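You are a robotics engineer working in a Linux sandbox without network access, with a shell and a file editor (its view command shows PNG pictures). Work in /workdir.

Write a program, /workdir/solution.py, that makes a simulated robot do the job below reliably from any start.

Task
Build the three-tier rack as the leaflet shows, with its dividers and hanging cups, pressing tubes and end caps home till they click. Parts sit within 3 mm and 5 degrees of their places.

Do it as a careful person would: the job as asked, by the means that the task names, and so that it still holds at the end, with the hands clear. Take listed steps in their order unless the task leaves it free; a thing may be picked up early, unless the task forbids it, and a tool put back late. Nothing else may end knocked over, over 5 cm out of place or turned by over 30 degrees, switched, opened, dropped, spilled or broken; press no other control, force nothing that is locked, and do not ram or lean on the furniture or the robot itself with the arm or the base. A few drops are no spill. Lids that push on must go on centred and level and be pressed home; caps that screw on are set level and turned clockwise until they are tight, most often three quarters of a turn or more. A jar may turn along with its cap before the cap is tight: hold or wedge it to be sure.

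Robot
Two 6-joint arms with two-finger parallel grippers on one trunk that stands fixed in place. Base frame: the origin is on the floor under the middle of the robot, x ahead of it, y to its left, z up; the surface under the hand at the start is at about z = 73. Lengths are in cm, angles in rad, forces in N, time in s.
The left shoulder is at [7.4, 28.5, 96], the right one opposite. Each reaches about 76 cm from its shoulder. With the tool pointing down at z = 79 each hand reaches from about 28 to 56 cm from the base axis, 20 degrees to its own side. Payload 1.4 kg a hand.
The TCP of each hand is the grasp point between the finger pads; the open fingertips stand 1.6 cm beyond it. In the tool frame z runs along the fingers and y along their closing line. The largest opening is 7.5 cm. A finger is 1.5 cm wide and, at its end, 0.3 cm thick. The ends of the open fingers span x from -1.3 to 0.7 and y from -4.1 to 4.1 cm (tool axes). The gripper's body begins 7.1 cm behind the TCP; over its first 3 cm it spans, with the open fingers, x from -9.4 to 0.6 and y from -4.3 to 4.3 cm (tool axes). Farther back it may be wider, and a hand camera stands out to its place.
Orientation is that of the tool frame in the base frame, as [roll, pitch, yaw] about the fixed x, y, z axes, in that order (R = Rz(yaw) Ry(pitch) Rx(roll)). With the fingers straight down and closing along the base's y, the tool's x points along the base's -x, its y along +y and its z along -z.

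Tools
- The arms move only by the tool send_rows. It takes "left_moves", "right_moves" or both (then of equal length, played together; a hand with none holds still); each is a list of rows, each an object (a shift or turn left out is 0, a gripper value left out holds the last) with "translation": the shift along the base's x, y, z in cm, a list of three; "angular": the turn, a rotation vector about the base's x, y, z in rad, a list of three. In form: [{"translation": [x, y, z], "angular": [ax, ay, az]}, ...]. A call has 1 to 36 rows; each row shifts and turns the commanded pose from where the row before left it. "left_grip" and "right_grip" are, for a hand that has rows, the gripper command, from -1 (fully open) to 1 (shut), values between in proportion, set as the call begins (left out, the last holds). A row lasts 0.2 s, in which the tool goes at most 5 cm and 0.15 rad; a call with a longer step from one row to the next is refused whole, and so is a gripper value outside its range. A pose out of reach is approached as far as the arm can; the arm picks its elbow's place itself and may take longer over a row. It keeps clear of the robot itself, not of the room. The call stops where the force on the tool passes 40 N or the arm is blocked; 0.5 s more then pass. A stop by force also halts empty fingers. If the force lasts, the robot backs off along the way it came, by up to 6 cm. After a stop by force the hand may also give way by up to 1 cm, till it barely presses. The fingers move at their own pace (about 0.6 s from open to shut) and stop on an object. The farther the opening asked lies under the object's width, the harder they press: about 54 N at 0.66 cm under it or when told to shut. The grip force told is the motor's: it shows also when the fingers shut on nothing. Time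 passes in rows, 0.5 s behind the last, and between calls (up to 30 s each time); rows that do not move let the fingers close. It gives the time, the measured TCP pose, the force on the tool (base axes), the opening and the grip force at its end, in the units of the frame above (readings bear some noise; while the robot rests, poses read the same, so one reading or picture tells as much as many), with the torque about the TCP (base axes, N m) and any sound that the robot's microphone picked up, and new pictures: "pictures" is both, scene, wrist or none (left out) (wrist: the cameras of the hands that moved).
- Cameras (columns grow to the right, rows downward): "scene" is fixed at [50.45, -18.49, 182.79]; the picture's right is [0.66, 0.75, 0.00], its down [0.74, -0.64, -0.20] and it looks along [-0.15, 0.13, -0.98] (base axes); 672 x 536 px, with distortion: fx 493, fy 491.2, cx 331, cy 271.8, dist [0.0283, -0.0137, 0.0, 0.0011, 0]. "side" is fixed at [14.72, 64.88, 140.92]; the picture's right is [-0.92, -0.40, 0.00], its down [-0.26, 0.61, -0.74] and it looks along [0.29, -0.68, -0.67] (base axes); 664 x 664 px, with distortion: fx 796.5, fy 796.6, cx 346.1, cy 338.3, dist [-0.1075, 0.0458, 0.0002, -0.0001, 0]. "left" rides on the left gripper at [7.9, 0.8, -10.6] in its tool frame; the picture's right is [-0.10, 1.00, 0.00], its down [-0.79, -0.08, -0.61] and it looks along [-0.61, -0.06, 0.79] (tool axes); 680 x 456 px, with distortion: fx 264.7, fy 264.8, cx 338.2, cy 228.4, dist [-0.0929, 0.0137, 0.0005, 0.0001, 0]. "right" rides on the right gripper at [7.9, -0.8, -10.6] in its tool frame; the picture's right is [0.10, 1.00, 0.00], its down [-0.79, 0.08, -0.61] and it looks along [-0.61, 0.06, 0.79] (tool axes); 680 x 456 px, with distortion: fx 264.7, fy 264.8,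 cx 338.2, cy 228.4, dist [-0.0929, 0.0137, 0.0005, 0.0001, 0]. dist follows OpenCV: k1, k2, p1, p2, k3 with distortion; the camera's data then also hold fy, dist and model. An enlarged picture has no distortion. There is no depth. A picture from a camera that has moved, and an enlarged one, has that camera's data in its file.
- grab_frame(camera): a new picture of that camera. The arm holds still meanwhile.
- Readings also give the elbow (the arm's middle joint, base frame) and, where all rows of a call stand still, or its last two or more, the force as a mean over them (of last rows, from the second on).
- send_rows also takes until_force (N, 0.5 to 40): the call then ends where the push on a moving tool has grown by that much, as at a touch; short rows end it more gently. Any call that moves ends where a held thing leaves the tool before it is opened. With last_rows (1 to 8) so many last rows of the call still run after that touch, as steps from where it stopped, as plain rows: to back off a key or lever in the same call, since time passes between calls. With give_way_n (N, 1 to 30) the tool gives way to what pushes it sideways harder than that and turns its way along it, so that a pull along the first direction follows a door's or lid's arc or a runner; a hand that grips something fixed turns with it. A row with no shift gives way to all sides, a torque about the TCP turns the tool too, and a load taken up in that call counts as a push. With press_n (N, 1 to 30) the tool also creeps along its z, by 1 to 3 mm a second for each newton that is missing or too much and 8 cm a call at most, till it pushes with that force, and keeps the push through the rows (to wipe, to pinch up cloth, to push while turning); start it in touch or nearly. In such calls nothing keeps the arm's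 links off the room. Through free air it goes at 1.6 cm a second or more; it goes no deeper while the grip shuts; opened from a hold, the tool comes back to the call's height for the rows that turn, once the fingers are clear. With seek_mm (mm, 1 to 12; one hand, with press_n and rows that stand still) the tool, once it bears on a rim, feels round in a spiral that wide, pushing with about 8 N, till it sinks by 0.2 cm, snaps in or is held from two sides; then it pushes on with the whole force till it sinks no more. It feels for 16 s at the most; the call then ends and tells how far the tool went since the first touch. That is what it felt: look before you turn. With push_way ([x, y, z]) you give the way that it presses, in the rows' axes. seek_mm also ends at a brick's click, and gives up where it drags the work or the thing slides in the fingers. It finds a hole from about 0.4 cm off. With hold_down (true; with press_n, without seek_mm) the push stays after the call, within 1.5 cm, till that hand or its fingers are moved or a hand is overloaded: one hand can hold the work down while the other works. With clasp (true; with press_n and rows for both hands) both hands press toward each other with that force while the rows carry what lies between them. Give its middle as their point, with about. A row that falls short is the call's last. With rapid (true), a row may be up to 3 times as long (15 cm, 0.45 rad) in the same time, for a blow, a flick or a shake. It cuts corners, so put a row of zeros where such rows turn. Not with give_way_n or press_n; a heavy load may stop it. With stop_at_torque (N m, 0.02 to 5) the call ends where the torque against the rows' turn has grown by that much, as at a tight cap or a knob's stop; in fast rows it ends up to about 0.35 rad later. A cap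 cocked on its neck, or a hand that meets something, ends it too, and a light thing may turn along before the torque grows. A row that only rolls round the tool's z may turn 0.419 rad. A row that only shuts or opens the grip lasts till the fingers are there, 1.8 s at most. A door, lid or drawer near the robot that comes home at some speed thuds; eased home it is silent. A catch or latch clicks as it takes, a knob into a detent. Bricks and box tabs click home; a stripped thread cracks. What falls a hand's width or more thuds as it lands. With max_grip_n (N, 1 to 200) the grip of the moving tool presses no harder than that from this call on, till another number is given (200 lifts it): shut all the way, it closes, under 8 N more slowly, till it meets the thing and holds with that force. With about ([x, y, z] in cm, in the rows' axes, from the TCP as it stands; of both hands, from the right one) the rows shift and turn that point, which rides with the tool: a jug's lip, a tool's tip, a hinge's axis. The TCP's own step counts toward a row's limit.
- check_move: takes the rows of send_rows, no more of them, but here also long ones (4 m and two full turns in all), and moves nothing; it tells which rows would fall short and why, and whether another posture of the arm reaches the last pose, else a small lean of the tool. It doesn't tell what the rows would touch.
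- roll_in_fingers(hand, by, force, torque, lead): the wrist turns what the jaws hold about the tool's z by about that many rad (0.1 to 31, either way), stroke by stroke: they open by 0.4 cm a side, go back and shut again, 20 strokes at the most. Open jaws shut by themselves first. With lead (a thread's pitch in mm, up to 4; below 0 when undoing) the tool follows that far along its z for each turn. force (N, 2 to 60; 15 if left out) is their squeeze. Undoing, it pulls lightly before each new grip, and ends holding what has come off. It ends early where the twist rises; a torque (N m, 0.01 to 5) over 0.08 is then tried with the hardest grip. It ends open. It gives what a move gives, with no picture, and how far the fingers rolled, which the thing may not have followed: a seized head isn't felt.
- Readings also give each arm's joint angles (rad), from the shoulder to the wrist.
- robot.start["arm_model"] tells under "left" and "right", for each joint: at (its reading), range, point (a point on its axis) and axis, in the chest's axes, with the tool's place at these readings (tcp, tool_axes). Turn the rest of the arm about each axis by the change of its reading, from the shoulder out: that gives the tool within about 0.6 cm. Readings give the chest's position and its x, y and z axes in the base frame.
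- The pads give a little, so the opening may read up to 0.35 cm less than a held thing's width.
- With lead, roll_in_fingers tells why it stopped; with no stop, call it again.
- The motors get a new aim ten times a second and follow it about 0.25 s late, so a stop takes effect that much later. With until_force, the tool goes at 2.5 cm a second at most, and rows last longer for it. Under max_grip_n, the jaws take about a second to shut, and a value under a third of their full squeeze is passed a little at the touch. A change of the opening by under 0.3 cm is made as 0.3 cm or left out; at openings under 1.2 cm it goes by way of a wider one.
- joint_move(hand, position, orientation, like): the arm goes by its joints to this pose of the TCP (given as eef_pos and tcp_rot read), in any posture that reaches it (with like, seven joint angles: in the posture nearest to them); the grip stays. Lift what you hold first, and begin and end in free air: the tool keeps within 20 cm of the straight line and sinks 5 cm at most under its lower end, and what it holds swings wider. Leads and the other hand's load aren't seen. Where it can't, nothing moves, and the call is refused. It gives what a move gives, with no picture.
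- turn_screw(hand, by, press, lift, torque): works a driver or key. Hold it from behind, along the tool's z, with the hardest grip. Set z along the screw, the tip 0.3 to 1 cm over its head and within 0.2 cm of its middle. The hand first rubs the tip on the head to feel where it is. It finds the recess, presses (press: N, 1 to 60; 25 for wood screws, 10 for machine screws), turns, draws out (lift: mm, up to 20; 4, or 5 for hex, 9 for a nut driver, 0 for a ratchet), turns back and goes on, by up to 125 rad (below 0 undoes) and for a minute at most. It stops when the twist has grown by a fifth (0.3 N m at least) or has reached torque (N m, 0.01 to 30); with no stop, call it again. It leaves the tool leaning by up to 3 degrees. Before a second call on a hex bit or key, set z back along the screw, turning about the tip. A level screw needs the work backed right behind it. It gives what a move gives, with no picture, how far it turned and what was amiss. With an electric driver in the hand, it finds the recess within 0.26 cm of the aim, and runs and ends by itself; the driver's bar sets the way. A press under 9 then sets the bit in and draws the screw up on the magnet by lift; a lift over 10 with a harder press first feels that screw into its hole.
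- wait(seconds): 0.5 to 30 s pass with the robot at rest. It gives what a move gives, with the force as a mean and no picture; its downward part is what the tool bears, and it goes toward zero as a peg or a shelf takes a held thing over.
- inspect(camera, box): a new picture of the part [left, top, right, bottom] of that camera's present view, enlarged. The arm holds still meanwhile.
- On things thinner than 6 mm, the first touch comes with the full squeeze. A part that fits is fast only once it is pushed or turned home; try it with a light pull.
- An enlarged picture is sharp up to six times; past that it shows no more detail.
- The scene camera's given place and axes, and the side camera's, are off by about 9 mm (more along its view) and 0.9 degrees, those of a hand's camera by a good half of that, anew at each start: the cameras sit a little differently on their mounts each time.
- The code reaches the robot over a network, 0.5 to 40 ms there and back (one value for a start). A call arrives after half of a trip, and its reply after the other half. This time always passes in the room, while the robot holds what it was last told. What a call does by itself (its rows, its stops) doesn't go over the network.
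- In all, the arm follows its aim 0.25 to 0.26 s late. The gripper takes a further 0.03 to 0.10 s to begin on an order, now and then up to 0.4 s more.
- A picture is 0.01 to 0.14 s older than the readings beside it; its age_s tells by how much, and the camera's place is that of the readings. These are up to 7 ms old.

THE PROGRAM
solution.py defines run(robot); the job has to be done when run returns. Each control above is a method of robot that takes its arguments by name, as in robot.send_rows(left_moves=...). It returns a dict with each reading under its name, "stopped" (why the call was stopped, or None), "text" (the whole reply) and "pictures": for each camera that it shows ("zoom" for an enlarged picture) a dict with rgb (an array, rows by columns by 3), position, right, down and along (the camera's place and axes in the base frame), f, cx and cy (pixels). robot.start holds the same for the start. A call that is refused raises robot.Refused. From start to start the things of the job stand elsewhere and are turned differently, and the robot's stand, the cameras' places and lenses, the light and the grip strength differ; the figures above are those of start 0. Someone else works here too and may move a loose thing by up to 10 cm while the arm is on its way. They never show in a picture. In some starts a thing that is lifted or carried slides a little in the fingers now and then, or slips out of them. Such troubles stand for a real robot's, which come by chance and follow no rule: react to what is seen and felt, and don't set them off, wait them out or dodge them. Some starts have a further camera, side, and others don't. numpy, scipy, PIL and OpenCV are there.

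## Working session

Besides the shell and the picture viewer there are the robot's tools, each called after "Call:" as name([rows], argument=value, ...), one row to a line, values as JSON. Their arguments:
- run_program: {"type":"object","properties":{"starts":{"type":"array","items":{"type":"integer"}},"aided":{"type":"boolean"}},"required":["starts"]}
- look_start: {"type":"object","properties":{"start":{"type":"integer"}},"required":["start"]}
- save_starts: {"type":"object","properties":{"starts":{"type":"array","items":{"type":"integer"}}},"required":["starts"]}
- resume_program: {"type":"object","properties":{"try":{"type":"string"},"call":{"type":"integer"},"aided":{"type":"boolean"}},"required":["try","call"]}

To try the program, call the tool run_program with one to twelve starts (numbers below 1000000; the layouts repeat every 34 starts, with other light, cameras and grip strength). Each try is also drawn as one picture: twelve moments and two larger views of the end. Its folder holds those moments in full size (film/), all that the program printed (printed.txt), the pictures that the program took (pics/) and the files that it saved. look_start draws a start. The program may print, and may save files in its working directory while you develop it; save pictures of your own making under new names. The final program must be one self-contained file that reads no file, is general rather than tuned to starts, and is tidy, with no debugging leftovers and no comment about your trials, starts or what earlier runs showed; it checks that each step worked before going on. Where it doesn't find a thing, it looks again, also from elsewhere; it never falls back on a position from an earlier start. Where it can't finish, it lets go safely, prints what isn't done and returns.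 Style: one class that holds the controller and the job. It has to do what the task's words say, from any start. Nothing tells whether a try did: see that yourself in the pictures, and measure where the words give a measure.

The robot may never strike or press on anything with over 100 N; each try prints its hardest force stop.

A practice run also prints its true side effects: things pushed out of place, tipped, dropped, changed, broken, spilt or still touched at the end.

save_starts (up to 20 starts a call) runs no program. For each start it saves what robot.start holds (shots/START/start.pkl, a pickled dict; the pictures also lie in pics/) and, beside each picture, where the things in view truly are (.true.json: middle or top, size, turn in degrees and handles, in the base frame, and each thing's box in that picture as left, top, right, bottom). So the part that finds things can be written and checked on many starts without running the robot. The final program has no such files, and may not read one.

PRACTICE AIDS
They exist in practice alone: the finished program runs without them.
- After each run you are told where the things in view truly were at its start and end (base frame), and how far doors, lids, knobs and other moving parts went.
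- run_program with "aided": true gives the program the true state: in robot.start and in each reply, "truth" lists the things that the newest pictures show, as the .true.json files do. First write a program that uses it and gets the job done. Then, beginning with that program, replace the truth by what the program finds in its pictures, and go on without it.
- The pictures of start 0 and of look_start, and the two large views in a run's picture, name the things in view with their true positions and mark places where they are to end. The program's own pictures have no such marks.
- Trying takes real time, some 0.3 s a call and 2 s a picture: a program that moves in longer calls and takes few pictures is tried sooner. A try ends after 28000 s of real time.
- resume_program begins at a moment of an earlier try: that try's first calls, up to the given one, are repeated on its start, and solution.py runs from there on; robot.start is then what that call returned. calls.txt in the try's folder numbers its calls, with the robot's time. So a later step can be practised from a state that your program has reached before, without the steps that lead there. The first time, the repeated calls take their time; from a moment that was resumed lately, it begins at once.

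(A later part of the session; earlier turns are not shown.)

```bash
cd /workdir; cat dev/src/e_core.py
```

```text
# ---------------------------------------------------------------- the controller and the job

REACH = np.array([45, 45, 35, 25, 20, 14])
STIFFNESS = np.array([8000, 8000, 8000, 1000, 1000, 1000])
STILL = {"translation": [0, 0, 0]}
OPEN, BACK, LIFT = 7.5, 6.0, 4.0
RESTING = 0.2, 0.2, 0.01, 0.002, 0.002, 0.02
GUESSED = 0.4, 0.4, 0.02, 0.004, 0.004, 0.1
SHIFTED = 0.8, 0.8, 0.1, 0.005, 0.005, 0.1
GRIPPED = 0.25, 0.03, 0.25, 0.008, 0.04, 0.008
SLIPPED = 0.5, 0.02, 0.5, 0.005, 0.1, 0.005
ASKEW = 0.5, 0.5, 0.5, 0.06, 0.06, 0.06
IN_HOLDER = 0.08, 0.08, 0.02, 0.005, 0.005, 0.005
SEATED = 0.02, 0.02, 0.02, 0.005, 0.005, 0.005


class RackBuilder:
    """Trouble in a step is raised as RuntimeError; the step is then tried anew."""

    def __init__(self, robot):
        self.robot, self.reading, self.clicked = robot, robot.start, False
        self.rng = np.random.default_rng(0)
        self.nodes, self.cov = [], np.zeros((0, 0))
        self.kit, self.parts = kit(), []
        self.missing = [self.node(np.eye(4), np.zeros(6), name=name, tint=tint, done=False, cargo=[], **fields)
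                        for name, (count, tint, fields) in self.kit.items() for _ in range(count)]
        self.base, = (part for part in self.missing if part.name == "cream tray")
        self.trouble, self.variety = None, 0
        self.deck = fence(np.eye(4), (-15, -44, 76), (15, 44, 90))
        self.fences = [fence(np.eye(4), (15, -80, 0), (90, 80, 14))]
        self.table = self.node(pose(TABLE * UP), np.zeros(6), name="mat", shape=shape(
            [loft(block(*MAT, -0.3, 0)[1:], 1.0)], corners((-200, -200, -20), (200, 200, 0))))
        self.arms = [self.new_arm(name) for name in ("left", "right")]
        scene = robot.start["pictures"]["scene"]
        self.scene = self.node(camera_pose(scene), (0.6, 0.6, 1.2, 0.012, 0.012, 0.012),
                               name="scene", view=lens(scene))

    def new_arm(self, name):
        arm = self.node(np.eye(4), np.zeros(6), **vars(arm_model(self.robot.start, name)))
        arm.q = arm.aim = self.joints(arm)
        arm.sag = np.zeros(6)
        arm.bias, arm.bias_slot = np.zeros(6), self.grow((0.015, 0.015, 0.015, 0.03, 0.05, 0.05))
        picture = self.robot.start["pictures"][name]
        arm.mount = inv(forward(arm, arm.q)) @ camera_pose(picture)
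        arm.eye = self.node(arm.mount, (0.3, 0.3, 0.6, 0.006, 0.006, 0.006), arm, name=name, view=lens(picture))
        arm.width = arm.opening = self.reading[name + "_width"]
        arm.load = None
        arm.limbs = limb_shapes(arm)
        arm.skins = [skin(limb.points, 4) for limb in arm.limbs]
        return arm

    def other(self, arm):
        return self.arms[arm is self.arms[0]]

    # ------------------------------------------------------------ the estimate

    def grow(self, spread):
        """Adds six states to the filter."""
        n = len(self.cov)
        self.cov = np.pad(self.cov, (0, 6))
        self.cov[n:, n:] = np.diag(np.square(spread))
        return slice(n, n + 6)

    def node(self, local, spread, parent=None, **fields):
        """An uncertain pose, local to a parent; its states are a twist in its own axes."""
        self.nodes.append(Record(local=local, parent=parent, slot=self.grow(spread), bias=None, **fields))
        return self.nodes[-1]

    def where(self, node):
        if node is None:
            return np.eye(4)
        base = self.where(node.parent) if node.bias is None else forward(node, node.q + node.bias)
        return base @ node.local

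    def rates(self, node):
        """A node's twist in the base frame per unit of each state."""
        if node is None:
            return np.zeros((6, len(self.cov)))
        J = self.rates(node.parent)
        J[:, node.slot] = adjoint(self.where(node))
        if node.bias is not None:
            J[:, node.bias_slot] = joint_rates(node, node.q + node.bias)
        return J

    def relative(self, node, other):
        """A node's pose in another's axes, and its twist there per unit of each state."""
        T = self.where(node)
        return inv(self.where(other)) @ T, adjoint(inv(T)) @ (self.rates(node) - self.rates(other))

    def update(self, H, info, pull, floor):
        """Takes in what is known of the twist H @ states, and trusts it no finer than floor."""
        gain = self.cov @ H.T @ inv(np.eye(6) + info @ (H @ self.cov @ H.T + floor))
        step = gain @ pull
        self.cov -= gain @ info @ H @ self.cov
        self.cov = (self.cov + self.cov.T) / 2
        for node in self.nodes:
            node.local = node.local @ pose(*step[node.slot].reshape(2, 3))
        for arm in self.arms:
            arm.bias = arm.bias + step[arm.bias_slot]

    def doubt(self, node, spread):
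        """A covariance from spreads along the tool's axes, or the base's about the node's middle."""
        T, arm = self.where(node), node.parent or node
        axes = pose(apply(T, node.shape.centre)) if arm.bias is None else self.where(arm)
        A = adjoint(inv(T) @ axes) * spread
        return A @ A.T

    def loosen(self, node, spread, keep=1.0):
        self.cov[node.slot] *= keep
        self.cov[:, node.slot] *= keep
        self.cov[node.slot, node.slot] += self.doubt(node, spread)

    def attach(self, node, parent):
        """From now on the node rides with this parent."""
        node.local, H = self.relative(node, parent)
        node.parent = parent
        F = np.eye(len(self.cov))
        F[node.slot] = H
        self.cov = F @ self.cov @ F.T

    def put(self, node, parent, local, spread):
        """Forgets the node's past and starts from a new pose."""
        node.parent, node.local = parent, local
        self.loosen(node, spread, keep=0)

    def follow(self, arm, q):
        """Takes new joint readings; the farther the arm has gone, the less its last small error holds."""
        way = norm(REACH * (q - arm.q))
        if way > 0.01:
            keep = 0.97 * np.exp(-way / 40)
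            arm.q, arm.local = q, pose(*keep * twist(arm.local).reshape(2, 3))
            spread = np.sqrt(1 - keep ** 2) * np.repeat((0.15, 0.005), 3)
            self.loosen(arm, spread, keep)

    # ------------------------------------------------------------ looking

    def robot_shapes(self, arm, q=None):
        """The (pose, shape) pairs of an arm, with its hand last."""
        q = arm.q + arm.bias if q is None else q
        hand = forward(arm, q) @ arm.local, hand_shape(round(arm.width, 1), arm.side)
        return list(zip(links(arm.screws, q)[1:4], arm.limbs)) + [hand]

    def blockers(self, eye, but=None):
        """What may hide things from a camera, as (pose in its axes, solids)."""
        things = [(self.where(part), part.shape.solids) for part in self.parts if part is not but]
        things.append((self.deck[0], self.deck[1].solids))
        for arm in self.arms:
            shapes = [(T, body.solids) for T, body in self.robot_shapes(arm)]
            things += [(shapes[-1][0], shapes[-1][1][:-2])] if arm.eye is eye else shapes
        back = inv(self.where(eye))
        return [(back @ T, solids) for T, solids in things]

    def picture(self, eye, points=None):
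        """A new picture, enlarged to show the points; None if they are out of view."""
        if points is None:
            reply = self.robot.grab_frame(camera=eye.name)
        else:
            X, size = apply(inv(self.where(eye)), points), eye.view.size
            u = project(eye.view, X[X[:, 2] > 2]).clip(0, size)
            if len(u) == 0 or np.ptp(u, axis=0).min() < 2:
                return None
            least = max(1 / 6, 0.028 * eye.view.f[0] / X[:, 2].mean())
            half = size / 2 * min(max(*np.ptp(u, axis=0) / size, least), 1)
            middle = np.clip((u.min(0) + u.max(0)) / 2, half, size - half)
            reply = self.robot.inspect(camera=eye.name, box=np.r_[middle - half, middle + half].astype(int).tolist())
        picture, = reply["pictures"].values()
        if eye.parent is not None:
            self.follow(eye.parent, inverse(eye.parent, camera_pose(picture) @ inv(eye.parent.mount)))
        return Record(eye=eye, shown=[], **vars(lens(picture)))

    def fit(self, view, part, loose=None, spread=0):
        """Fits a part to a picture, with more doubt about a loose node, without changing the estimate.

        A part's apparent size tells little about its distance.
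        """
        prior, H = self.relative(part, view.eye)
        _, width, length = np.sort(np.ptp(part.shape.box, axis=0))
        ray = np.r_[part.shape.centre - inv(prior)[:3, 3], 0, 0, 0] * 0.06 / width
        floor = np.diag(np.repeat((0.012, 0.02 / length), 3) ** 2) + np.outer(ray, ray)
        cov = H @ self.cov @ H.T + floor
        if loose:
            cov += H[:, loose.slot] @ self.doubt(loose, spread) @ H[:, loose.slot].T
        others = self.blockers(view.eye, part)
        fit = fit_shape(view, prior, cov, part.shape.edges, self.where(part)[2, :3],
                        lambda T: [(T, part.shape.solids)] + others)
        return fit and Record(H=H, floor=floor, **vars(fit))

    def refine(self, view, part):
        """Updates the estimate if the part shows about where it should, and tells whether it did."""
        fit = self.fit(view, part)
        if fit is None:
            return False
        if (fit.quality < 0.8 or fit.surprise > 4) and part.parent not in view.shown:
            doubt = (part, SLIPPED) if part.parent in self.arms else (self.root(part), SHIFTED)
            wide = self.fit(view, part, *doubt)
            if wide and wide.quality > 0.6 and better(wide, fit) > (0.08 if fit.surprise < 4 else -0.02):
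                self.loosen(*doubt)
                fit = wide
        if fit.quality < 0.55 or fit.surprise > 7:
            return False
        self.update(fit.H, fit.info, fit.pull, fit.floor)
        view.shown.append(part)
        return True

    def portrait(self, eye, parts, margin=1.5):
        """One picture of the parts."""
        points = np.vstack([apply(self.where(part), part.shape.box) for part in parts])
        return self.picture(eye, (points[:, None] + corners([-margin] * 3, [margin] * 3)).reshape(-1, 3))

    def look(self, eye, *parts, margin=1.5):
        """Looks at the parts; tells of each whether it showed."""
        view = self.portrait(eye, parts, margin)
        return [view is not None and self.refine(view, part) for part in parts]

    def see_fingers(self, arm):
        """Finds how a hand's camera sits from the fingers' outline."""
        view = self.picture(arm.eye)
        prior, H = self.relative(arm, arm.eye)
        floor = np.diag(np.repeat((0.05, 0.01), 3) ** 2)
        fit = fit_shape(view, prior, H @ self.cov @ H.T, finger_edges(arm.width), np.zeros(3), lambda T: [])
        if fit is None or fit.quality < 0.7:
            return False
        self.update(H, fit.info, fit.pull, floor)
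        return True

    # ------------------------------------------------------------ planning

    def obstacles(self, arm, but=None, other=True):
        """What an arm has to keep off, as (pose, shape) pairs."""
        things = [(self.where(part), part.shape) for part in self.parts + [self.table]
                  if part.parent is not arm and part is not but]
        things += [self.deck] + [(self.where(self.table) @ T, body) for T, body in self.fences]
        return things + (self.robot_shapes(self.other(arm)) if other else [])

    def bulk(self, arm):
        """Points on the hand and on its load, in tool axes."""
        points, opening = hand_skin(arm.side)
        load = [apply(arm.load.local, arm.load.skin)] if arm.load else []
        return np.vstack([points + opening * arm.width] + load)

    def room(self, arm, q, hand, obstacles, margin=0.0):
        """The clearance of an arm at each of the true joint angles q.

        With margin, a point loses that share of its distance from the fingertips.
        """
        moved = links(arm.screws, q)
        upper = arm.skins[0][arm.skins[0][:, 2] > arm.points[1, 2] + 8]
        tools = moved[5] @ arm.home
        points = [carried(T, p) for T, p in zip(moved[1:4], [upper] + arm.skins[1:])]
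        points = np.concatenate(points + [carried(tools, hand)], 1)
        room = clearance(points, obstacles)
        if margin:
            room -= margin * np.clip(norm(points - tools[:, None, :3, 3], axis=-1) - 2.5, 0, 15)
        rear = hand_skin(arm.side)[0]
        own = clearance(carried(inv(moved[1]) @ tools, rear[rear[:, 2] < -9]), [(np.eye(4), arm.limbs[0])], 4.5)
        return np.minimum(room.min(1), own.min(1) - 1.5)

    def route(self, arm, goal):
        """Joint angles between which straight moves lead clear of everything to the goal, or None."""
        hand, obstacles = self.bulk(arm), self.obstacles(arm)
        ends = np.array([arm.q + arm.bias, goal])
        T = forward(arm, ends)
        near = [shifted(E, way * d) for E in T for d in (2, 5, 9, 14)
                for way in (UP, -E[:3, 2], UP - E[:3, 2], (-1, 0, 0.3) * np.ones(3))]
        spots = np.r_[ends, inverse(arm, np.array(near))]
        for count in (20, 80, 250, 500):
            mix = ends[0] + self.rng.uniform(-0.2, 1.2, (count, 1)).clip(0, 1) * (goal - ends[0])
            noise = self.rng.normal(size=mix.shape) * self.rng.uniform(0.05, min(0.1 + count / 400, 0.6), (count, 1))
            high = forward(arm, mix + noise)
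            high[:, :3, 3] += self.rng.uniform((-8, 0, 0), (2, 0, 22), (count, 3))
            spots = np.r_[spots, inverse(arm, high)]
            room = self.room(arm, spots, hand, obstacles)
            keep = (np.arange(len(spots)) < 2) | ((strain(arm, spots) < 1) & (room > 1.2))
            spots, room = spots[keep], room[keep]
            way = norm(REACH * (spots[:, None] - spots), axis=-1)
            cost = way * (1 + way * count / 5000) + 10 + 4 * (6 - room[:, None] - room)
            free = np.zeros(way.shape, bool)
            for _ in range(100 + count):
                before = dijkstra(cost, indices=1, return_predecessors=True)[1]
                path = [0]
                while path[-1] > 1 or len(path) == 1:
                    path.append(before[path[-1]])
                if path[-1] < 0:
                    break
                for a, b in zip(path, path[1:]):
                    if not free[a, b]:
                        t = np.linspace(0, 1, int(way[a, b] / 2.5) + 3)[1:-1]
                        need = np.minimum(room[a] + 0.1 * t * way[a, b], room[b] + 0.1 * (1 - t) * way[a, b])
                        q = spots[a] + t[:, None] * (spots[b] - spots[a])
                        free[a, b] = (self.room(arm, q, hand, obstacles) > np.minimum(need - 0.4, 2.3)).all()
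                    if not free[a, b]:
                        cost[a, b] = cost[b, a] = np.inf
                        break
                else:
                    return spots[path[1:]]
        return None

    # ------------------------------------------------------------ moving

    def joints(self, arm):
        return np.array(self.reading[arm.name + "_joint angles"])[JOINTS]

    def take_reading(self, reading):
        self.reading = reading
        self.clicked |= any(sound in str(reading.get("heard")) for sound in ("snap", "click"))
        for arm in self.arms:
            arm.width = reading[arm.name + "_width"]
            if abs(self.joints(arm) - arm.q).max() > 0.004:
                self.follow(arm, self.joints(arm))

    def send(self, arm, aims, rest=0, **options):
        """Commands a run of joint angles as rows."""
        T = forward(arm, np.vstack([arm.aim, aims]))
        rows = [{"translation": shift.tolist(), "angular": turn.tolist()}
                for shift, turn in map(gap, T, T[1:])] + [STILL] * rest
        for k in range(0, len(rows), 36):
            self.take_reading(self.robot.send_rows(**{arm.name + "_moves": rows[k:k + 36]}, **options))
            self.follow(arm, self.joints(arm))
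            if self.reading["stopped"]:
                self.halt(arm, self.reading["stopped"])
        arm.aim = np.array(aims[-1])

    def halt(self, arm, reason):
        """After a move that fell short, aims the arm at where it is."""
        arm.aim, arm.sag = self.joints(arm), np.zeros(6)
        position, orientation, like = (list(self.reading[arm.name + key])
                                       for key in ("_eef_pos", "_tcp_rot", "_joint angles"))
        with suppress(self.robot.Refused):
            self.take_reading(self.robot.joint_move(hand=arm.name, position=position,
                                                    orientation=orientation, like=like))
        raise RuntimeError(f"the {arm.name} arm was stopped ({reason})")

    def legs(self, arm, path, speed=1.0):
        """Rows of joint angles through the path, easing in and out of each leg."""
        aims = []
        for a, b in zip([arm.aim, *path], path):
            T = forward(arm, np.linspace(a, b, 21))
            steps = norm(list(map(gap, T, T[1:])), axis=-1).max(0) * 20
            count = int(max(steps / (4.5, 0.135)) * np.pi / 2 / speed) + 2
            aims.append(a + (1 - np.cos(np.linspace(0, np.pi, count + 1)[1:, None])) / 2 * (b - a))
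        return np.vstack(aims)

    def aim_for(self, arm, T):
        """The joint readings at which the tool truly has pose T."""
        return inverse(arm, T @ inv(arm.local)) - arm.bias

    def drive(self, arm, q):
        """Goes round everything to the true joint angles q; tells whether there was a way."""
        path = self.route(arm, q)
        if path is None:
            return False
        arm.sag = np.zeros(6)
        self.send(arm, self.legs(arm, path - arm.bias), rest=1)
        if abs(arm.aim - arm.q).max() > 0.07:
            self.halt(arm, "it fell short")
        if arm.load:
            self.loosen(arm.load, np.multiply(SLIPPED, 0.2))
        return True

    def travel(self, arm, T):
        """Goes to the tool pose T; an idle arm in the way makes room."""
        q, other = inverse(arm, T), self.other(arm)
        if other.load is None and self.room(arm, q[None], self.bulk(arm), self.robot_shapes(other))[0] < 2.9:
            self.park(other)
        if not (self.drive(arm, q) or other.load is None and self.park(other) and self.drive(arm, q)):
            raise RuntimeError(f"the {arm.name} arm finds no free way")

    def park(self, arm):
        """Takes an arm aside; tells whether it moved."""
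        q = inverse(arm, shifted(downward(1.15 * arm.side, 0.35), (20, 60 * arm.side, 102)))
        return abs(q - arm.bias - arm.q).max() > 0.1 and self.drive(arm, q)

    def glide(self, arm, *poses, pace=1.0):
        """Goes straight through tool poses; tells how far the tool ends from the last."""
        path = [forward(arm, arm.aim - arm.sag + arm.bias) @ arm.local]
        for T in poses:
            start, (shift, turn) = path[-1], gap(path[-1], T)
            count = int(max(norm(shift), 15 * norm(turn)) / pace) + 1
            path += [shifted(pose(turn=turn * t) @ shifted(start, -start[:3, 3]), start[:3, 3] + shift * t)
                     for t in np.linspace(0, 1, count + 1)[1:]]
        aims = self.aim_for(arm, np.array(path[1:]))
        if strain(arm, aims + arm.bias).max() > 1.35:
            raise RuntimeError(f"the {arm.name} arm does not reach that far")
        self.send(arm, aims + arm.sag, rest=1)
        return gap(poses[-1], self.where(arm))[0]

    def withdraw(self, arm):
        """Lifts a load clear, or opens the fingers a little and draws them back."""
        arm.sag = np.zeros(6)
        if arm.load:
            self.glide(arm, shifted(self.where(arm), LIFT * UP))
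        else:
            self.grip(arm, max(arm.opening, arm.width))
            self.glide(arm, self.where(arm) @ pose((0, 0, -BACK)))

    def trim(self, arm):
        """From now on, aims beyond the goal by what the joints now fall short."""
        arm.sag = np.clip(arm.aim - arm.q, -0.03, 0.03)

    def settle(self, arm, T, axes):
        """Corrects the aim till the tool is within a millimetre of pose T along the given axes."""
        for _ in range(6):
            error = axes @ axes.T @ gap(T, self.where(arm))[0]
            if norm(error) < 0.09:
                return
            arm.sag = arm.sag + self.aim_for(arm, T) - self.aim_for(arm, shifted(T, 0.8 * error))
            self.glide(arm, T)

    def push(self, arm, T, point, force):
        """Strains the soft joints so that the tool, held at pose T, exerts a force at a point."""
        q = self.aim_for(arm, T)
        torque = joint_rates(arm, q + arm.bias).T @ np.r_[force, np.cross(point, force)]
        self.send(arm, self.legs(arm, [q + torque / STIFFNESS], 0.7), rest=1)

    def grip(self, arm, width):
        if width == 0 or abs(min(width, OPEN) - arm.width) > 0.15:
            self.send(arm, [arm.aim], **{arm.name + "_grip": 1 - min(width, OPEN) / 3.75})
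```

```bash
cd /workdir; cat dev/src/f_find.py
```

```text
    # ------------------------------------------------------------ finding things

    def from_above(self, view, image, points):
        """An image's values at points of the base frame, and zero where they are out of view."""
        X = apply(inv(self.where(view.eye)), points)
        u = project(view, X)
        return sample(image, u) * ((u > 0) & (u < view.size) & (abs(X[..., :2]) < 1.5 * X[..., 2:])).all(-1)

    def find_mat(self):
        """Finds the grey mat on the wood, and fences off the leaflet behind it and the basket beside it."""
        view = self.picture(self.scene)
        wood = np.clip(tints(view) @ np.float32((2, -2, 0)), 0, 1)
        points = raster(45, 75, TABLE, 0.5) + (45, 0, 0)
        score, yaw = patches(-self.from_above(view, wood, points), 4 * np.array(MAT), np.arange(-14, 15, 2) * DEG, 4)
        best = np.unravel_index(score.argmax(), score.shape)
        self.put(self.table, None, pose(points[best], yaw[best] * UP), (20, 20, 0.2, 0, 0, 0.3))
        self.update(self.relative(self.table, self.scene)[1], np.diag((10, 10, 0, 0, 0, 1e4)), np.zeros(6), 0)
        self.fences = [fence(pose((MAT[0] + 0.5, 0, 0), (0, 30 * DEG, 0)), (0, -70, 0), (20, 70, 31)),
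                       fence(np.eye(4), (-16, MAT[1] + 4, 0), (34, 90, 10))]

    def overview(self, eye):
        """A whole picture, with the mat's grey in it and the pixels that known things take up."""
        view = self.picture(eye)
        view.taken = cv2.dilate(silhouette(view, self.blockers(eye)).astype(np.uint8), None) > 0
        points = apply(self.where(self.table), raster(*MAT, step=1))
        free = self.from_above(view, np.float32(~view.taken), points) > 0.5
        if free.sum() > 100:
            seen = sample(tints(view), project(view, apply(inv(self.where(eye)), points)))[free]
            eye.grey = np.median(seen[norm(seen[:, :2], axis=1) <= np.median(norm(seen[:, :2], axis=1))], 0)
        return view

    def sightings(self, view, part, rest):
        """The likeliest places for a part, from patches of its colour that nothing known explains."""
        taken = view.taken | silhouette(view, self.blockers(view.eye))
        box = apply(rest, part.shape.box)
        rim = -1.5 if "wood" in part.tint else 8
        points = raster(*np.add(MAT, rim), box[:, 2].mean())
        points = apply(self.where(self.table), points[points[:, 0, 0] < MAT[0]])
        seen = self.from_above(view, likeness(view, part.tint) * ~taken, points)
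        sides = np.ptp(box, axis=0)[:2] / 0.4
        score = patches(seen, sides, np.arange(0, 180, 10) * DEG, 4)[0]
        peaks = (score > 0.12) & (score == cv2.dilate(score, np.ones((int(2 * sides.min()),) * 2)))
        return points[peaks][np.argsort(-score[peaks])[:6]]

    def cover(self, view, part, T):
        """How many more pixels of its colour than of others a part covers at pose T, and out of how many."""
        odds = likeness(view, part.tint)[silhouette(view, [(T, part.shape.solids)])]
        return (2 * odds - 1).sum(), max(len(odds), 1)

    def locate(self, part, root, rest, eye, spot):
        """Looks for a part near a spot, turned any way; root is what stands on the mat and carries it."""
        radius = norm(np.ptp(part.shape.box, axis=0)) / 2
        view = self.picture(eye, spot + corners([-radius - 1.5] * 2 + [-2], [radius + 1.5] * 2 + [2]))
        if view is None:
            return False
        back, mat, last = inv(self.where(eye)), self.where(self.table), root.local
        offsets = radius * raster(0.4, 0.4, step=0.05).reshape(-1, 3)
        shrink = int(np.clip(0.035 * radius * view.f[0] / apply(back, spot)[2], 2, 8))
        guesses = []
        for yaw in np.arange(-90, 90 if len(part.turns) == 2 else 270, 10) * DEG + np.arctan2(*last[1::-1, 0]):
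            T = mat @ pose(turn=yaw * UP) @ rest
            T = shifted(T, (spot - apply(T, part.shape.centre)) * (1, 1, 0))
            line = outline(view, back @ T, part.shape.edges, T[2, :3], [(back @ T, part.shape.solids)])
            if len(line.points) > 25:
                pick = slice(None, None, len(line.points) // 150 + 1)
                points = apply(back, apply(T, line.points[pick]) + offsets[:, None])
                scores = edge_score(view, shrink, points, line, pick)
                guesses.append((scores.max(), yaw, shifted(T, offsets[scores.argmax()])))
        fits, yaws, carry = [], [], self.relative(root, part)[0]
        for _, yaw, T in sorted(guesses, key=lambda guess: -guess[0]):
            if len(yaws) < 4 and all(np.cos(yaw - other) < 0.95 for other in yaws):
                yaws.append(yaw)
                self.put(root, self.table, inv(mat) @ T @ carry, GUESSED)
                fit = self.fit(view, part)
                fits += [(fit, root.local, *self.cover(view, part, fit.T))] if fit else []
        root.local = last
        if not fits:
            return False
        most = max(area for *_, area in fits)
        fit, local, surplus, area = max(fits, key=lambda entry: entry[0].quality + entry[2] / most)
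        self.note("locate", part.name, spot, fit.quality, float(surplus / area), np.array([f[0].quality + f[2] / most for f in fits]))
        if fit.quality < 0.5 or surplus < -0.2 * area:
            return False
        self.put(root, self.table, local, GUESSED)
        self.update(fit.H, fit.info, fit.pull, fit.floor)
        return True

    def unpack(self, holder, eye):
        """Finds which kind of part a holder carries, and in which of its places."""
        view = self.picture(eye, apply(self.where(holder), corners((-6, -10, 0), (6, 10, 13))))
        kinds = []
        for name in holder.carries:
            parts, scores = [part for part in self.missing if part.name == name], np.zeros(4)
            for k, slot in enumerate(holder.slots if parts else ()):
                self.put(parts[0], holder, slot, IN_HOLDER)
                fit = self.fit(view, parts[0])
                scores[k] = fit.quality + np.divide(*self.cover(view, parts[0], fit.T)) / 2 if fit else 0
            self.note("unpack", name, scores)
            kinds.append((np.clip(scores - 0.4, 0, None).sum(), parts, holder.slots[scores > 0.4]))
        for part, slot in zip(*max(kinds, key=lambda entry: entry[0])[1:]):
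            self.put(part, holder, slot, IN_HOLDER)
            self.found(part)
        return len(self.family(holder)) > 1

    def family(self, root):
        """A part and all that it carries."""
        return [root] + [member for part in self.parts if part.parent is root for member in self.family(part)]

    def root(self, part):
        """What stands on the mat and carries a part."""
        return part if part.parent is self.table else self.root(part.parent)

    def found(self, part):
        self.missing.remove(part)
        self.parts += [part] + part.cargo

    def lose(self, part):
        """Counts a part as missing, along with what it carries."""
        self.attach(part, self.table)
        part.cargo = self.family(part)[1:]
        self.parts = [other for other in self.parts if other not in [part] + part.cargo]
        self.missing.append(part)

    def search(self, eye):
        """Looks for all missing parts with one camera; a stack of trays shows by its top one."""
        view = self.overview(eye)
        for name in self.kit:
            for root in [part for part in self.missing if part.name == name]:
                part = ([root] + [other for other in root.cargo if other.name.endswith("tray")])[-1]
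                rest = root.rest @ self.relative(part, root)[0]
                for spot in self.sightings(view, part, rest):
                    if self.locate(part, root, rest, eye, spot):
                        self.found(root)
                        if root.cargo or not name.endswith("holder") or self.unpack(root, eye):
                            break
                        self.lose(root)
                else:
                    break

    def search_everywhere(self):
        """Looks for the missing parts from above, and then with the hands' cameras."""
        if self.missing:
            for arm in self.arms:
                self.park(arm)
            self.search(self.scene)
        for y, x in product((-32, -12, 32, 12), (6, -6)):
            arm = self.arms[y < 0]
            if self.missing and arm.load is None:
                self.grip(arm, OPEN)
                if self.watch(arm, apply(self.where(self.table), raster(9, 11, 1, 3).reshape(-1, 3) + (x, y, 0))):
                    self.search(arm.eye)

    def survey(self):
        """Finds the mat and the parts, and how each hand's camera sits, from views of the trays."""
        seen = [self.see_fingers(arm) for arm in self.arms]
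        for arm in self.arms[::-1]:
            self.park(arm)
        self.find_mat()
        self.search(self.scene)
        for arm, known in zip(self.arms, seen):
            trays = [part for part in self.parts if part.name.endswith("tray")]
            for tray in sorted(trays, key=lambda tray: -arm.side * self.where(tray)[1, 3])[:2]:
                self.watch(arm, apply(self.where(tray), tray.skin[::20]))
                known = known or self.see_fingers(arm)
                self.look(arm.eye, tray, margin=4)
            self.park(arm)
        self.search_everywhere()
```

```bash
cd /workdir; cat dev/src/g_job.py
```

```text
    # ------------------------------------------------------------ choosing grasps and views

    def effort(self, arm, tools, openings, obstacles):
        """How awkward each tool pose is to come to and to leave; infinite where it can't be done."""
        poses = np.stack([tools, tools @ pose((0, 0, -BACK)), shifted(tools, BACK * UP)])
        q = inverse(arm, poses.reshape(-1, 4, 4)).reshape(3, -1, 6)
        worst = strain(arm, q).max(0)
        cost = np.where((worst < 1) & (abs(q - q[0]).max((0, 2)) < 1), 2 * worst, np.inf)
        points, opening = hand_skin(arm.side)
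        for angles in q[:2]:
            good = np.flatnonzero(cost < np.inf)
            for i in np.array_split(good, len(good) // 200 + 1) if len(good) else ():
                hand = points + opening * openings[i, None, None]
                room = self.room(arm, angles[i], hand, obstacles, 0.07)
                cost[i] += np.where(room > 0, np.exp(-room.clip(0) / 0.5), np.inf)
        return cost

    def options(self, arm, part, poses, holds, extra=()):
        """For each pose of a part and each grasp, the least effort of an arm and the tool pose for it."""
        tools = np.array(poses)[:, None] @ part.turns[:, None, None] @ holds.tools
        openings = np.broadcast_to(holds.openings, tools.shape[:3]).ravel()
        obstacles = self.obstacles(arm, part, other=False) + list(extra)
        cost = self.effort(arm, tools.reshape(-1, 4, 4), openings, obstacles).reshape(tools.shape[:3])
        best = cost.argmin(0), *np.indices(cost.shape[1:])
        return cost[best], tools[best]

    def holds(self, arm, part):
        """The grasps that an arm has or can get on a part, with their effort and their present tool poses."""
        if part.parent is arm:
            return Record(tools=inv(part.local)[None], widths=[arm.width], openings=[arm.opening], costs=np.zeros(1),
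                          starts=[self.where(arm)])
        (cost,), (starts,) = self.options(arm, part, [self.where(part)], part.grasps)
        cost += part.grasps.costs + self.variety * self.rng.random(len(cost))
        fields = dict(vars(part.grasps), costs=cost, starts=starts)
        return Record(**{name: values[cost < np.inf] for name, values in fields.items()})

    def moves(self, part, goals):
        """For each goal, the best way of taking a part there with one grasp."""
        best = [Record(cost=np.inf)] * len(goals)
        for arm in [part.parent] if part.parent.bias is not None else self.arms:
            holds = self.holds(arm, part)
            if len(holds.costs) == 0:
                continue
            costs, tools = self.options(arm, part, goals, holds)
            for k, cost in enumerate(costs + holds.costs):
                i = cost.argmin()
                if cost[i] < best[k].cost:
                    best[k] = Record(cost=cost[i], arm=arm, part=part, tool=holds.tools[i], width=holds.widths[i],
                                     opening=holds.openings[i], start=inv(self.where(part)) @ holds.starts[i],
                                     goal=tools[k, i] @ inv(holds.tools[i]))
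        return best

    def taking(self, part, extra):
        """The least effort of taking a part where it is, with some more obstacles."""
        return min((self.options(arm, part, [self.where(part)], part.grasps, extra)[0] + part.grasps.costs).min()
                   for arm in self.arms)

    def onward(self, part, spots, goal, extra=()):
        """The effort of taking a part from each spot to the goal; high if that needs a further stop."""
        best = np.full(len(spots), np.inf)
        for arm in self.arms:
            taking = self.options(arm, part, spots, part.grasps, extra)[0] + part.grasps.costs
            placing = self.options(arm, part, [goal], part.grasps, extra)[0]
            best = np.minimum(best, (taking + np.minimum(placing, 10)).min(1))
        return best

    def stopover(self, part, goal=None, extra=()):
        """A move to a free spot on the mat from which the part can go on to the goal."""
        count = 4000 // len(part.turns)
        places = self.rng.uniform(-1, 1, (2000, 3)) * (*MAT, np.pi)
        spots = np.array([pose((x, y, 0), yaw * UP) for x, y, yaw in places]) @ part.rest
        spots = spots[(abs(carried(spots, part.shape.box)[..., :2]) < np.subtract(MAT, 1)).all((1, 2))]
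        spots = self.where(self.table) @ spots
        others = [(self.where(p), p.shape) for p in self.parts if p is not part] + list(extra)
        room = clearance(carried(spots, part.skin[::3]), others, 4).min(1)
        keep = np.flatnonzero(room > np.clip(room.max() - 1, 1, 2.6))[:count // 5]
        moves = self.moves(part, spots[keep]) if len(keep) else []
        costs = np.array([move.cost for move in moves]) + (4 - room[keep]) / 2
        best = [i for i in np.argsort(costs)[:count // 20 + 20] if costs[i] < np.inf]
        costs = costs[best]
        if best and goal is not None:
            costs += self.onward(part, spots[keep[best]], goal, extra)
        if not (costs < np.inf).any():
            raise RuntimeError(f"no grasp takes the {part.name} to its place")
        return moves[best[costs.argmin()]]

    def watch(self, arm, points, busy=()):
        """Takes a hand's camera to where it sees the points, clear of the busy shapes."""
        middle, count = points.mean(0), 1200
        bearing = np.arctan2(*(middle - arm.points[0])[1::-1])
        tools = np.array([downward(yaw, tilt) @ pose(turn=(lean, 0, 0)) for yaw, tilt, lean in
                          self.rng.uniform((bearing - 1.5, -0.3, -0.3), (bearing + 1.5, 1.5, 0.3), (count, 3))])
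        sight = self.rng.uniform(20, 32, (count, 1)) * (tools[:, :3, :3] @ unit(np.array([-0.35, 0, 1])))
        tools[:, :3, 3] = middle - sight - tools[:, :3, :3] @ arm.mount[:3, 3]
        tools = np.r_[[self.where(arm)], tools]
        q, obstacles = inverse(arm, tools), self.obstacles(arm) + list(busy)
        good = np.flatnonzero(strain(arm, q) < 0.7)[:150]
        good = good[self.room(arm, q[good], self.bulk(arm), obstacles) > 2.9]
        things = self.obstacles(self.other(arm), other=False) + self.robot_shapes(self.other(arm))
        across = unit(np.cross(middle - self.where(self.other(arm).eye)[:3, 3], UP))
        scores = []
        for i in good:
            back = inv(tools[i] @ arm.eye.local)
            X = apply(back, points)
            seen = (abs(project(arm.eye.view, X) / arm.eye.view.size - 0.5) < 0.45).all(1) & (X[:, 2] > 5)
            own = tools[i], hand_shape(OPEN, arm.side)
            seen &= ~hidden(X, [(back @ T, body.solids[:8]) for T, body in [own]]
                            + [(back @ T, body.solids) for T, body in things])
            scores.append(seen.mean() + 0.4 * abs(across @ unit(middle - inv(back)[:3, 3]))
                          - norm(X.mean(0)) / 100 + (0.1 - self.variety) * (i == 0))
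        return any(i == 0 or self.drive(arm, q[i]) for i in good[np.argsort(scores)[::-1][:3]])

    # ------------------------------------------------------------ handling

    def pick(self, move):
        """Takes the part of a move, unless it is held already."""
        arm, part = move.arm, move.part
        if arm.load is part:
            return
        arm.opening = move.opening
        self.grip(arm, arm.opening)
        self.travel(arm, self.where(part) @ move.start @ pose((0, 0, -BACK)))
        shown = [p for p in self.parts if p is part.parent] + [part]
        for back in (2.5, 0):
            self.loosen(part, (0.1, 0.1, 0.02, 0.003, 0.003, 0.01))
            seen = self.look(arm.eye, *shown)
            if not seen[-1] and back:
                self.lose(part if seen[0] else self.root(part))
                raise RuntimeError(f"the {part.name} is not where it was")
            miss = self.glide(arm, self.where(part) @ move.start @ pose((0, 0, -back)))
            self.trim(arm)
        if norm(miss) > 0.6:
            raise RuntimeError(f"the fingers do not get to the {part.name}")
        self.grip(arm, 0)
        if not max(move.width - 0.4, 0.08) < arm.width < move.width + 0.3:
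            raise RuntimeError(f"the fingers missed the {part.name}")
        self.put(part, arm, inv(move.tool), GRIPPED)
        arm.load, arm.hold = part, arm.width
        self.withdraw(arm)
        self.look(arm.eye, part)

    def release(self, arm, base):
        part, arm.load = arm.load, None
        self.attach(part, base)
        self.loosen(part, (0.1, 0.1, 0.1, 0.02, 0.02, 0.02))
        self.withdraw(arm)

    def shift(self, move):
        """Takes a part to another spot on the mat."""
        self.pick(move)
        arm, part = move.arm, move.part
        self.travel(arm, shifted(move.goal @ inv(part.local), 3 * UP))
        self.look(arm.eye, part)
        self.glide(arm, shifted(move.goal @ inv(part.local), UP))
        self.trim(arm)
        self.glide(arm, shifted(move.goal @ inv(part.local), -0.15 * UP), pace=0.3)
        self.release(arm, self.table)
        self.put(part, self.table, inv(self.where(self.table)) @ move.goal, 2 * np.array(RESTING))
        if not self.look(arm.eye, part)[0]:
            self.lose(part)
            raise RuntimeError(f"the {part.name} is not where it was put")

    def fetch(self, name, goal):
        """The best move of such a part to the goal, after turning it on the mat if need be."""
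        parts = [arm.load for arm in self.arms if arm.load] or self.named(name)
        parts.sort(key=lambda part: norm(self.where(part)[:2, 3] - goal[:2, 3]))
        for _ in range(3 * bool(parts)):
            for part in parts:
                move, = self.moves(part, [goal])
                if move.cost < np.inf:
                    return move
            self.shift(self.stopover(parts[0], goal))
        raise RuntimeError(f"no grasp takes the {name} to its place" if parts else f"no {name} is to be found")

    def seated(self, arm, base, seat, way=np.eye(4)):
        """The tool pose at which the load is in its seat, or at a pose on its way there."""
        return self.where(base) @ seat @ way @ inv(arm.load.local)

    def approach(self, arm, base, seat):
        """Brings the load over its seat, and the other hand's camera to where it sees both."""
        part, other = arm.load, self.other(arm)
        self.travel(arm, shifted(self.seated(arm, base, seat, part.way[0]), 1.8 * UP))
        lowest = part.skin[part.skin[:, 2] < part.skin[:, 2].min() + 2.5]
        points = apply(self.where(base) @ seat @ part.way[0], lowest[self.rng.permutation(len(lowest))[:40]])
        tools = self.seated(arm, base, seat) @ raised(0, -BACK)
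        self.grip(other, OPEN)
        self.watch(other, points, [body for q in inverse(arm, tools) for body in self.robot_shapes(arm, q)])

    def line_up(self, arm, base, seat):
        """Looks at the load and its seat from two sides, and moves till the one is over the other."""
        part = arm.load
        mates = [p for p in self.parts if p is base or p.parent is base and p.name.endswith("tube")]
        self.loosen(self.base, (0.1, 0.1, 0, 0, 0, 0.01))
        for _ in range(4):
            seen = np.any([self.look(each.eye, *mates, part) for each in (arm, self.other(arm))], 0)
            if not seen[:-1].any():
                self.lose(self.base)
                raise RuntimeError("the rack is not where it was")
            if not seen[-1]:
                raise RuntimeError(f"the {part.name} does not show in the fingers")
            T = self.seated(arm, base, seat, part.way[0])
            if norm(gap(T, self.where(arm))[0] * (1, 1, 0.5)) < 0.25:
                return
            if self.glide(arm, T, pace=0.6)[2] > 0.9:
                raise RuntimeError(f"something is in the {part.name}'s way")
            self.trim(arm)

    def press(self, arm, base, seat, aside):
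        """Leads the load into its seat, aiming a little aside, and presses; tells whether it is home."""
        part, point = arm.load, (self.where(base) @ seat)[:3, 3]
        axes = (self.where(base) @ seat)[:3, :part.tight]
        way = [shifted(self.seated(arm, base, seat, step), axes @ aside[:part.tight]) for step in part.way]
        self.settle(arm, way[0], axes)
        for T in way[1:]:
            if self.glide(arm, T, pace=0.3)[2] > 0.7 and T is not way[-1]:
                return False
        if part.name == "cup":
            self.settle(arm, self.seated(arm, base, seat, part.way[-1]), axes)
        down = unit(0.08 * unit((self.where(base)[:3, 3] - point) * (1, 1, 0)) * (part.force > 0) - UP)
        home = self.seated(arm, base, seat)
        height = max(gap(home, self.where(arm))[0][2], 0)
        if height < 0.45 and part.name == "cup":
            return True
        arm.sag = np.zeros(6)
        for force in np.arange(3, part.force + 4, 2.5):
            self.push(arm, shifted(home, height * UP), point, force * down)
            height = max(gap(home, self.where(arm))[0][2], 0)
            if self.clicked or height > 0.8 and force > 5:
                break
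        self.push(arm, shifted(home, height * UP), point, 0 * UP)
        return self.clicked if part.force else height < 0.5

    def insert(self, arm, base, seat):
        """Sets the load into its seat, in up to five goes that aim ever farther round it, and lets go."""
        part, turn = arm.load, self.rng.uniform(0, 2 * np.pi)
        self.approach(arm, base, seat)
        for go in range(5):
            self.line_up(arm, base, seat)
            self.clicked, turn = False, turn + 2.4
            try:
                home = self.press(arm, base, seat, 0.12 * go ** 0.5 * np.array([np.cos(turn), np.sin(turn)]))
            except RuntimeError:
                if not (part.force and self.clicked):
                    raise
                home = True
            if home:
                part.done = part.force > 0
                return self.release(arm, base)
            self.note("AGAIN", part.name)
            self.glide(arm, self.seated(arm, base, seat, part.way[0]), pace=0.6)
            self.trim(arm)
            self.loosen(part, np.multiply(SLIPPED, 0.3))
        raise RuntimeError(f"the {part.name} does not go in")

    def shows_seated(self, eye, part):
        """Whether a picture shows a part where it is thought to be, and no better askew."""
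        view = self.portrait(eye, [part.parent, part])
        if view is None or not self.refine(view, part.parent):
            return False
        fit, wide = self.fit(view, part), self.fit(view, part, part, ASKEW)
        if fit is None or fit.quality < 0.6 or wide and better(wide, fit) > 0.15:
            return False
        self.update(fit.H, fit.info, fit.pull, fit.floor)
        return True

    def check(self, part, seat, arm):
        """Makes sure by sight that a part sits in its seat; a cup may also have slid along its wall."""
        self.put(part, part.parent, seat, (0.04, 0.04, 0.04, 0.01, 0.01, 0.005))
        self.cov[part.slot.start, part.slot.start] += 0.06 * (part.name == "cup")
        seen = False
        for again in range(3):
            if again:
                self.watch(self.arms[again - 1], apply(self.where(part), part.skin[::5]))
            seen |= any([self.shows_seated(each.eye, part) for each in (arm, self.other(arm))])
            self.note("seated", part.name, seen, *gap(seat, part.local))
            if seen and abs(twist(inv(seat) @ part.local)[0]) < 0.2 + self.variety / 15:
                return
        self.loosen(part, ASKEW)
        if not any([self.look(each.eye, part.parent, part)[1] for each in self.arms]):
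            self.lose(part)
        raise RuntimeError(f"the {part.name} does not sit in its place")

    def install(self, name, base, seat):
        """Brings a part of that name into a seat of the base, unless one has clicked in there."""
        for part in self.family(base)[1:]:
            if part.parent is base and part.done and norm(gap(seat, part.local)[0]) < 1:
                return part
        move = self.fetch(name, self.where(base) @ seat)
        arm, part, seat = move.arm, move.part, inv(self.where(base)) @ move.goal
        self.pick(move)
        self.insert(arm, base, seat)
        if not part.done:
            self.check(part, seat, arm)
        part.done = True
        self.put(part, base, seat, SEATED)
        return part

    def recover(self):
        """Gets the hands clear, and looks for what is missing."""
        for arm in self.arms:
            if arm.load and arm.width < arm.hold / 2:
                self.lose(arm.load)
                arm.load = None
            if self.room(arm, (arm.q + arm.bias)[None], self.bulk(arm), self.obstacles(arm))[0] < 1.5:
                self.withdraw(arm)
        self.search_everywhere()

    def attempt(self, step, *args):
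        """Runs a step; after trouble it recovers and tries again."""
        for count in range(5):
            self.variety = 0.5 * count
            try:
                if count:
                    self.recover()
                if self.base not in self.missing or not self.base.done:
                    return step(*args)
            except RuntimeError as error:
                self.note("TROUBLE", error)
                self.trouble = error
        raise self.trouble

    # ------------------------------------------------------------ the job

    def named(self, name):
        return [part for part in self.parts if part.name == name and not part.done]

    def choose_site(self):
        """Where on the mat's near side the rack stands free and both arms reach its top."""
        mat = self.where(self.table)
        sites = np.array([pose((max(mat[0, 3] - MAT[0] + 7.5, 34), y, mat[2, 3]), np.pi / 2 * UP)
                          for y in mat[1, 3] + np.arange(-30, 30)])
        others = [(self.where(part), part.shape) for part in self.parts if part.name not in ("cream tray", "cup")]
        room = clearance(carried(sites, self.base.skin[::3]), others, 5).min(1)
        return sites[(abs(sites[:, 1, 3] + 1) + 2 * np.exp(3 - room)).argmin()]

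    def lay_base(self):
        """Sets the base on its site, after clearing away loose parts that the rack would hem in."""
        site = self.choose_site()
        rack = [fence(site, (-10.2, -5.5, 0), (10.2, 5.5, 3 * TRAY_HEIGHT + 17.5))]
        top = site @ pose((0, 0, 2 * TRAY_HEIGHT + 17.5))
        goals = {"cup": top @ HOOKS[0], "cap": top @ pose((*SOCKETS[-1], TRAY_HEIGHT))}
        for arm in self.arms:
            if arm.load:
                self.shift(self.stopover(arm.load, extra=rack * (arm.load is not self.base)))
        for part in self.named("cup") + [cap for cap in self.named("cap") if cap.parent is self.table]:
            free, hemmed = (self.taking(part, extra) for extra in ([], rack))
            if clearance(apply(self.where(part), part.skin), rack).min() < 2.5 or hemmed > free + 0.3:
                self.shift(self.stopover(part, goals[part.name], rack))
        self.shift(self.fetch("cream tray", site))
        self.base.done = True

    def build(self):
        """The leaflet's steps in their order."""
        self.attempt(self.survey)
        self.attempt(self.lay_base)
        base = self.base
        for ribs, post, length, tray in (((-2.7, 2.7), "white tube", 10, "green tray"),
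                                         ([0], "blue tube", 7.5, "pink tray"), ([0], "cap", 0, None)):
            for x in ribs:
                self.attempt(self.install, "divider", base, pose((x, 0, TRAY_FLOOR)))
            reach = self.arms[post != "white tube"].points[0]
            for x, y in sorted(SOCKETS, key=lambda s: -norm(apply(self.where(base), (*s, 0)) - reach)):
                self.attempt(self.install, post, base, pose((x, y, TRAY_HEIGHT)))
            if tray:
                base = self.attempt(self.install, tray, base, pose((0, 0, TRAY_HEIGHT + length)))
        near = pose(turn=np.pi * UP * (self.where(base)[0, 1] > 0))
        for hook in HOOKS:
            self.attempt(self.install, "cup", base, near @ hook)

    def finish(self):
        """Lays down what a hand still holds, and takes both hands aside."""
        for arm in self.arms:
            with suppress(RuntimeError, self.robot.Refused):
                if arm.load:
                    self.shift(self.stopover(arm.load))
                self.park(arm)

    def run(self):
        try:
            self.build()
        except (RuntimeError, self.robot.Refused) as error:
            undone = ", ".join(part.name for part in self.nodes if not getattr(part, "done", True)
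                               and not part.name.endswith("holder"))
            print(f"Stopped, as {error}. Not in place: {undone}.")
        self.finish()


def run(robot):
    RackBuilder(robot).run()
```

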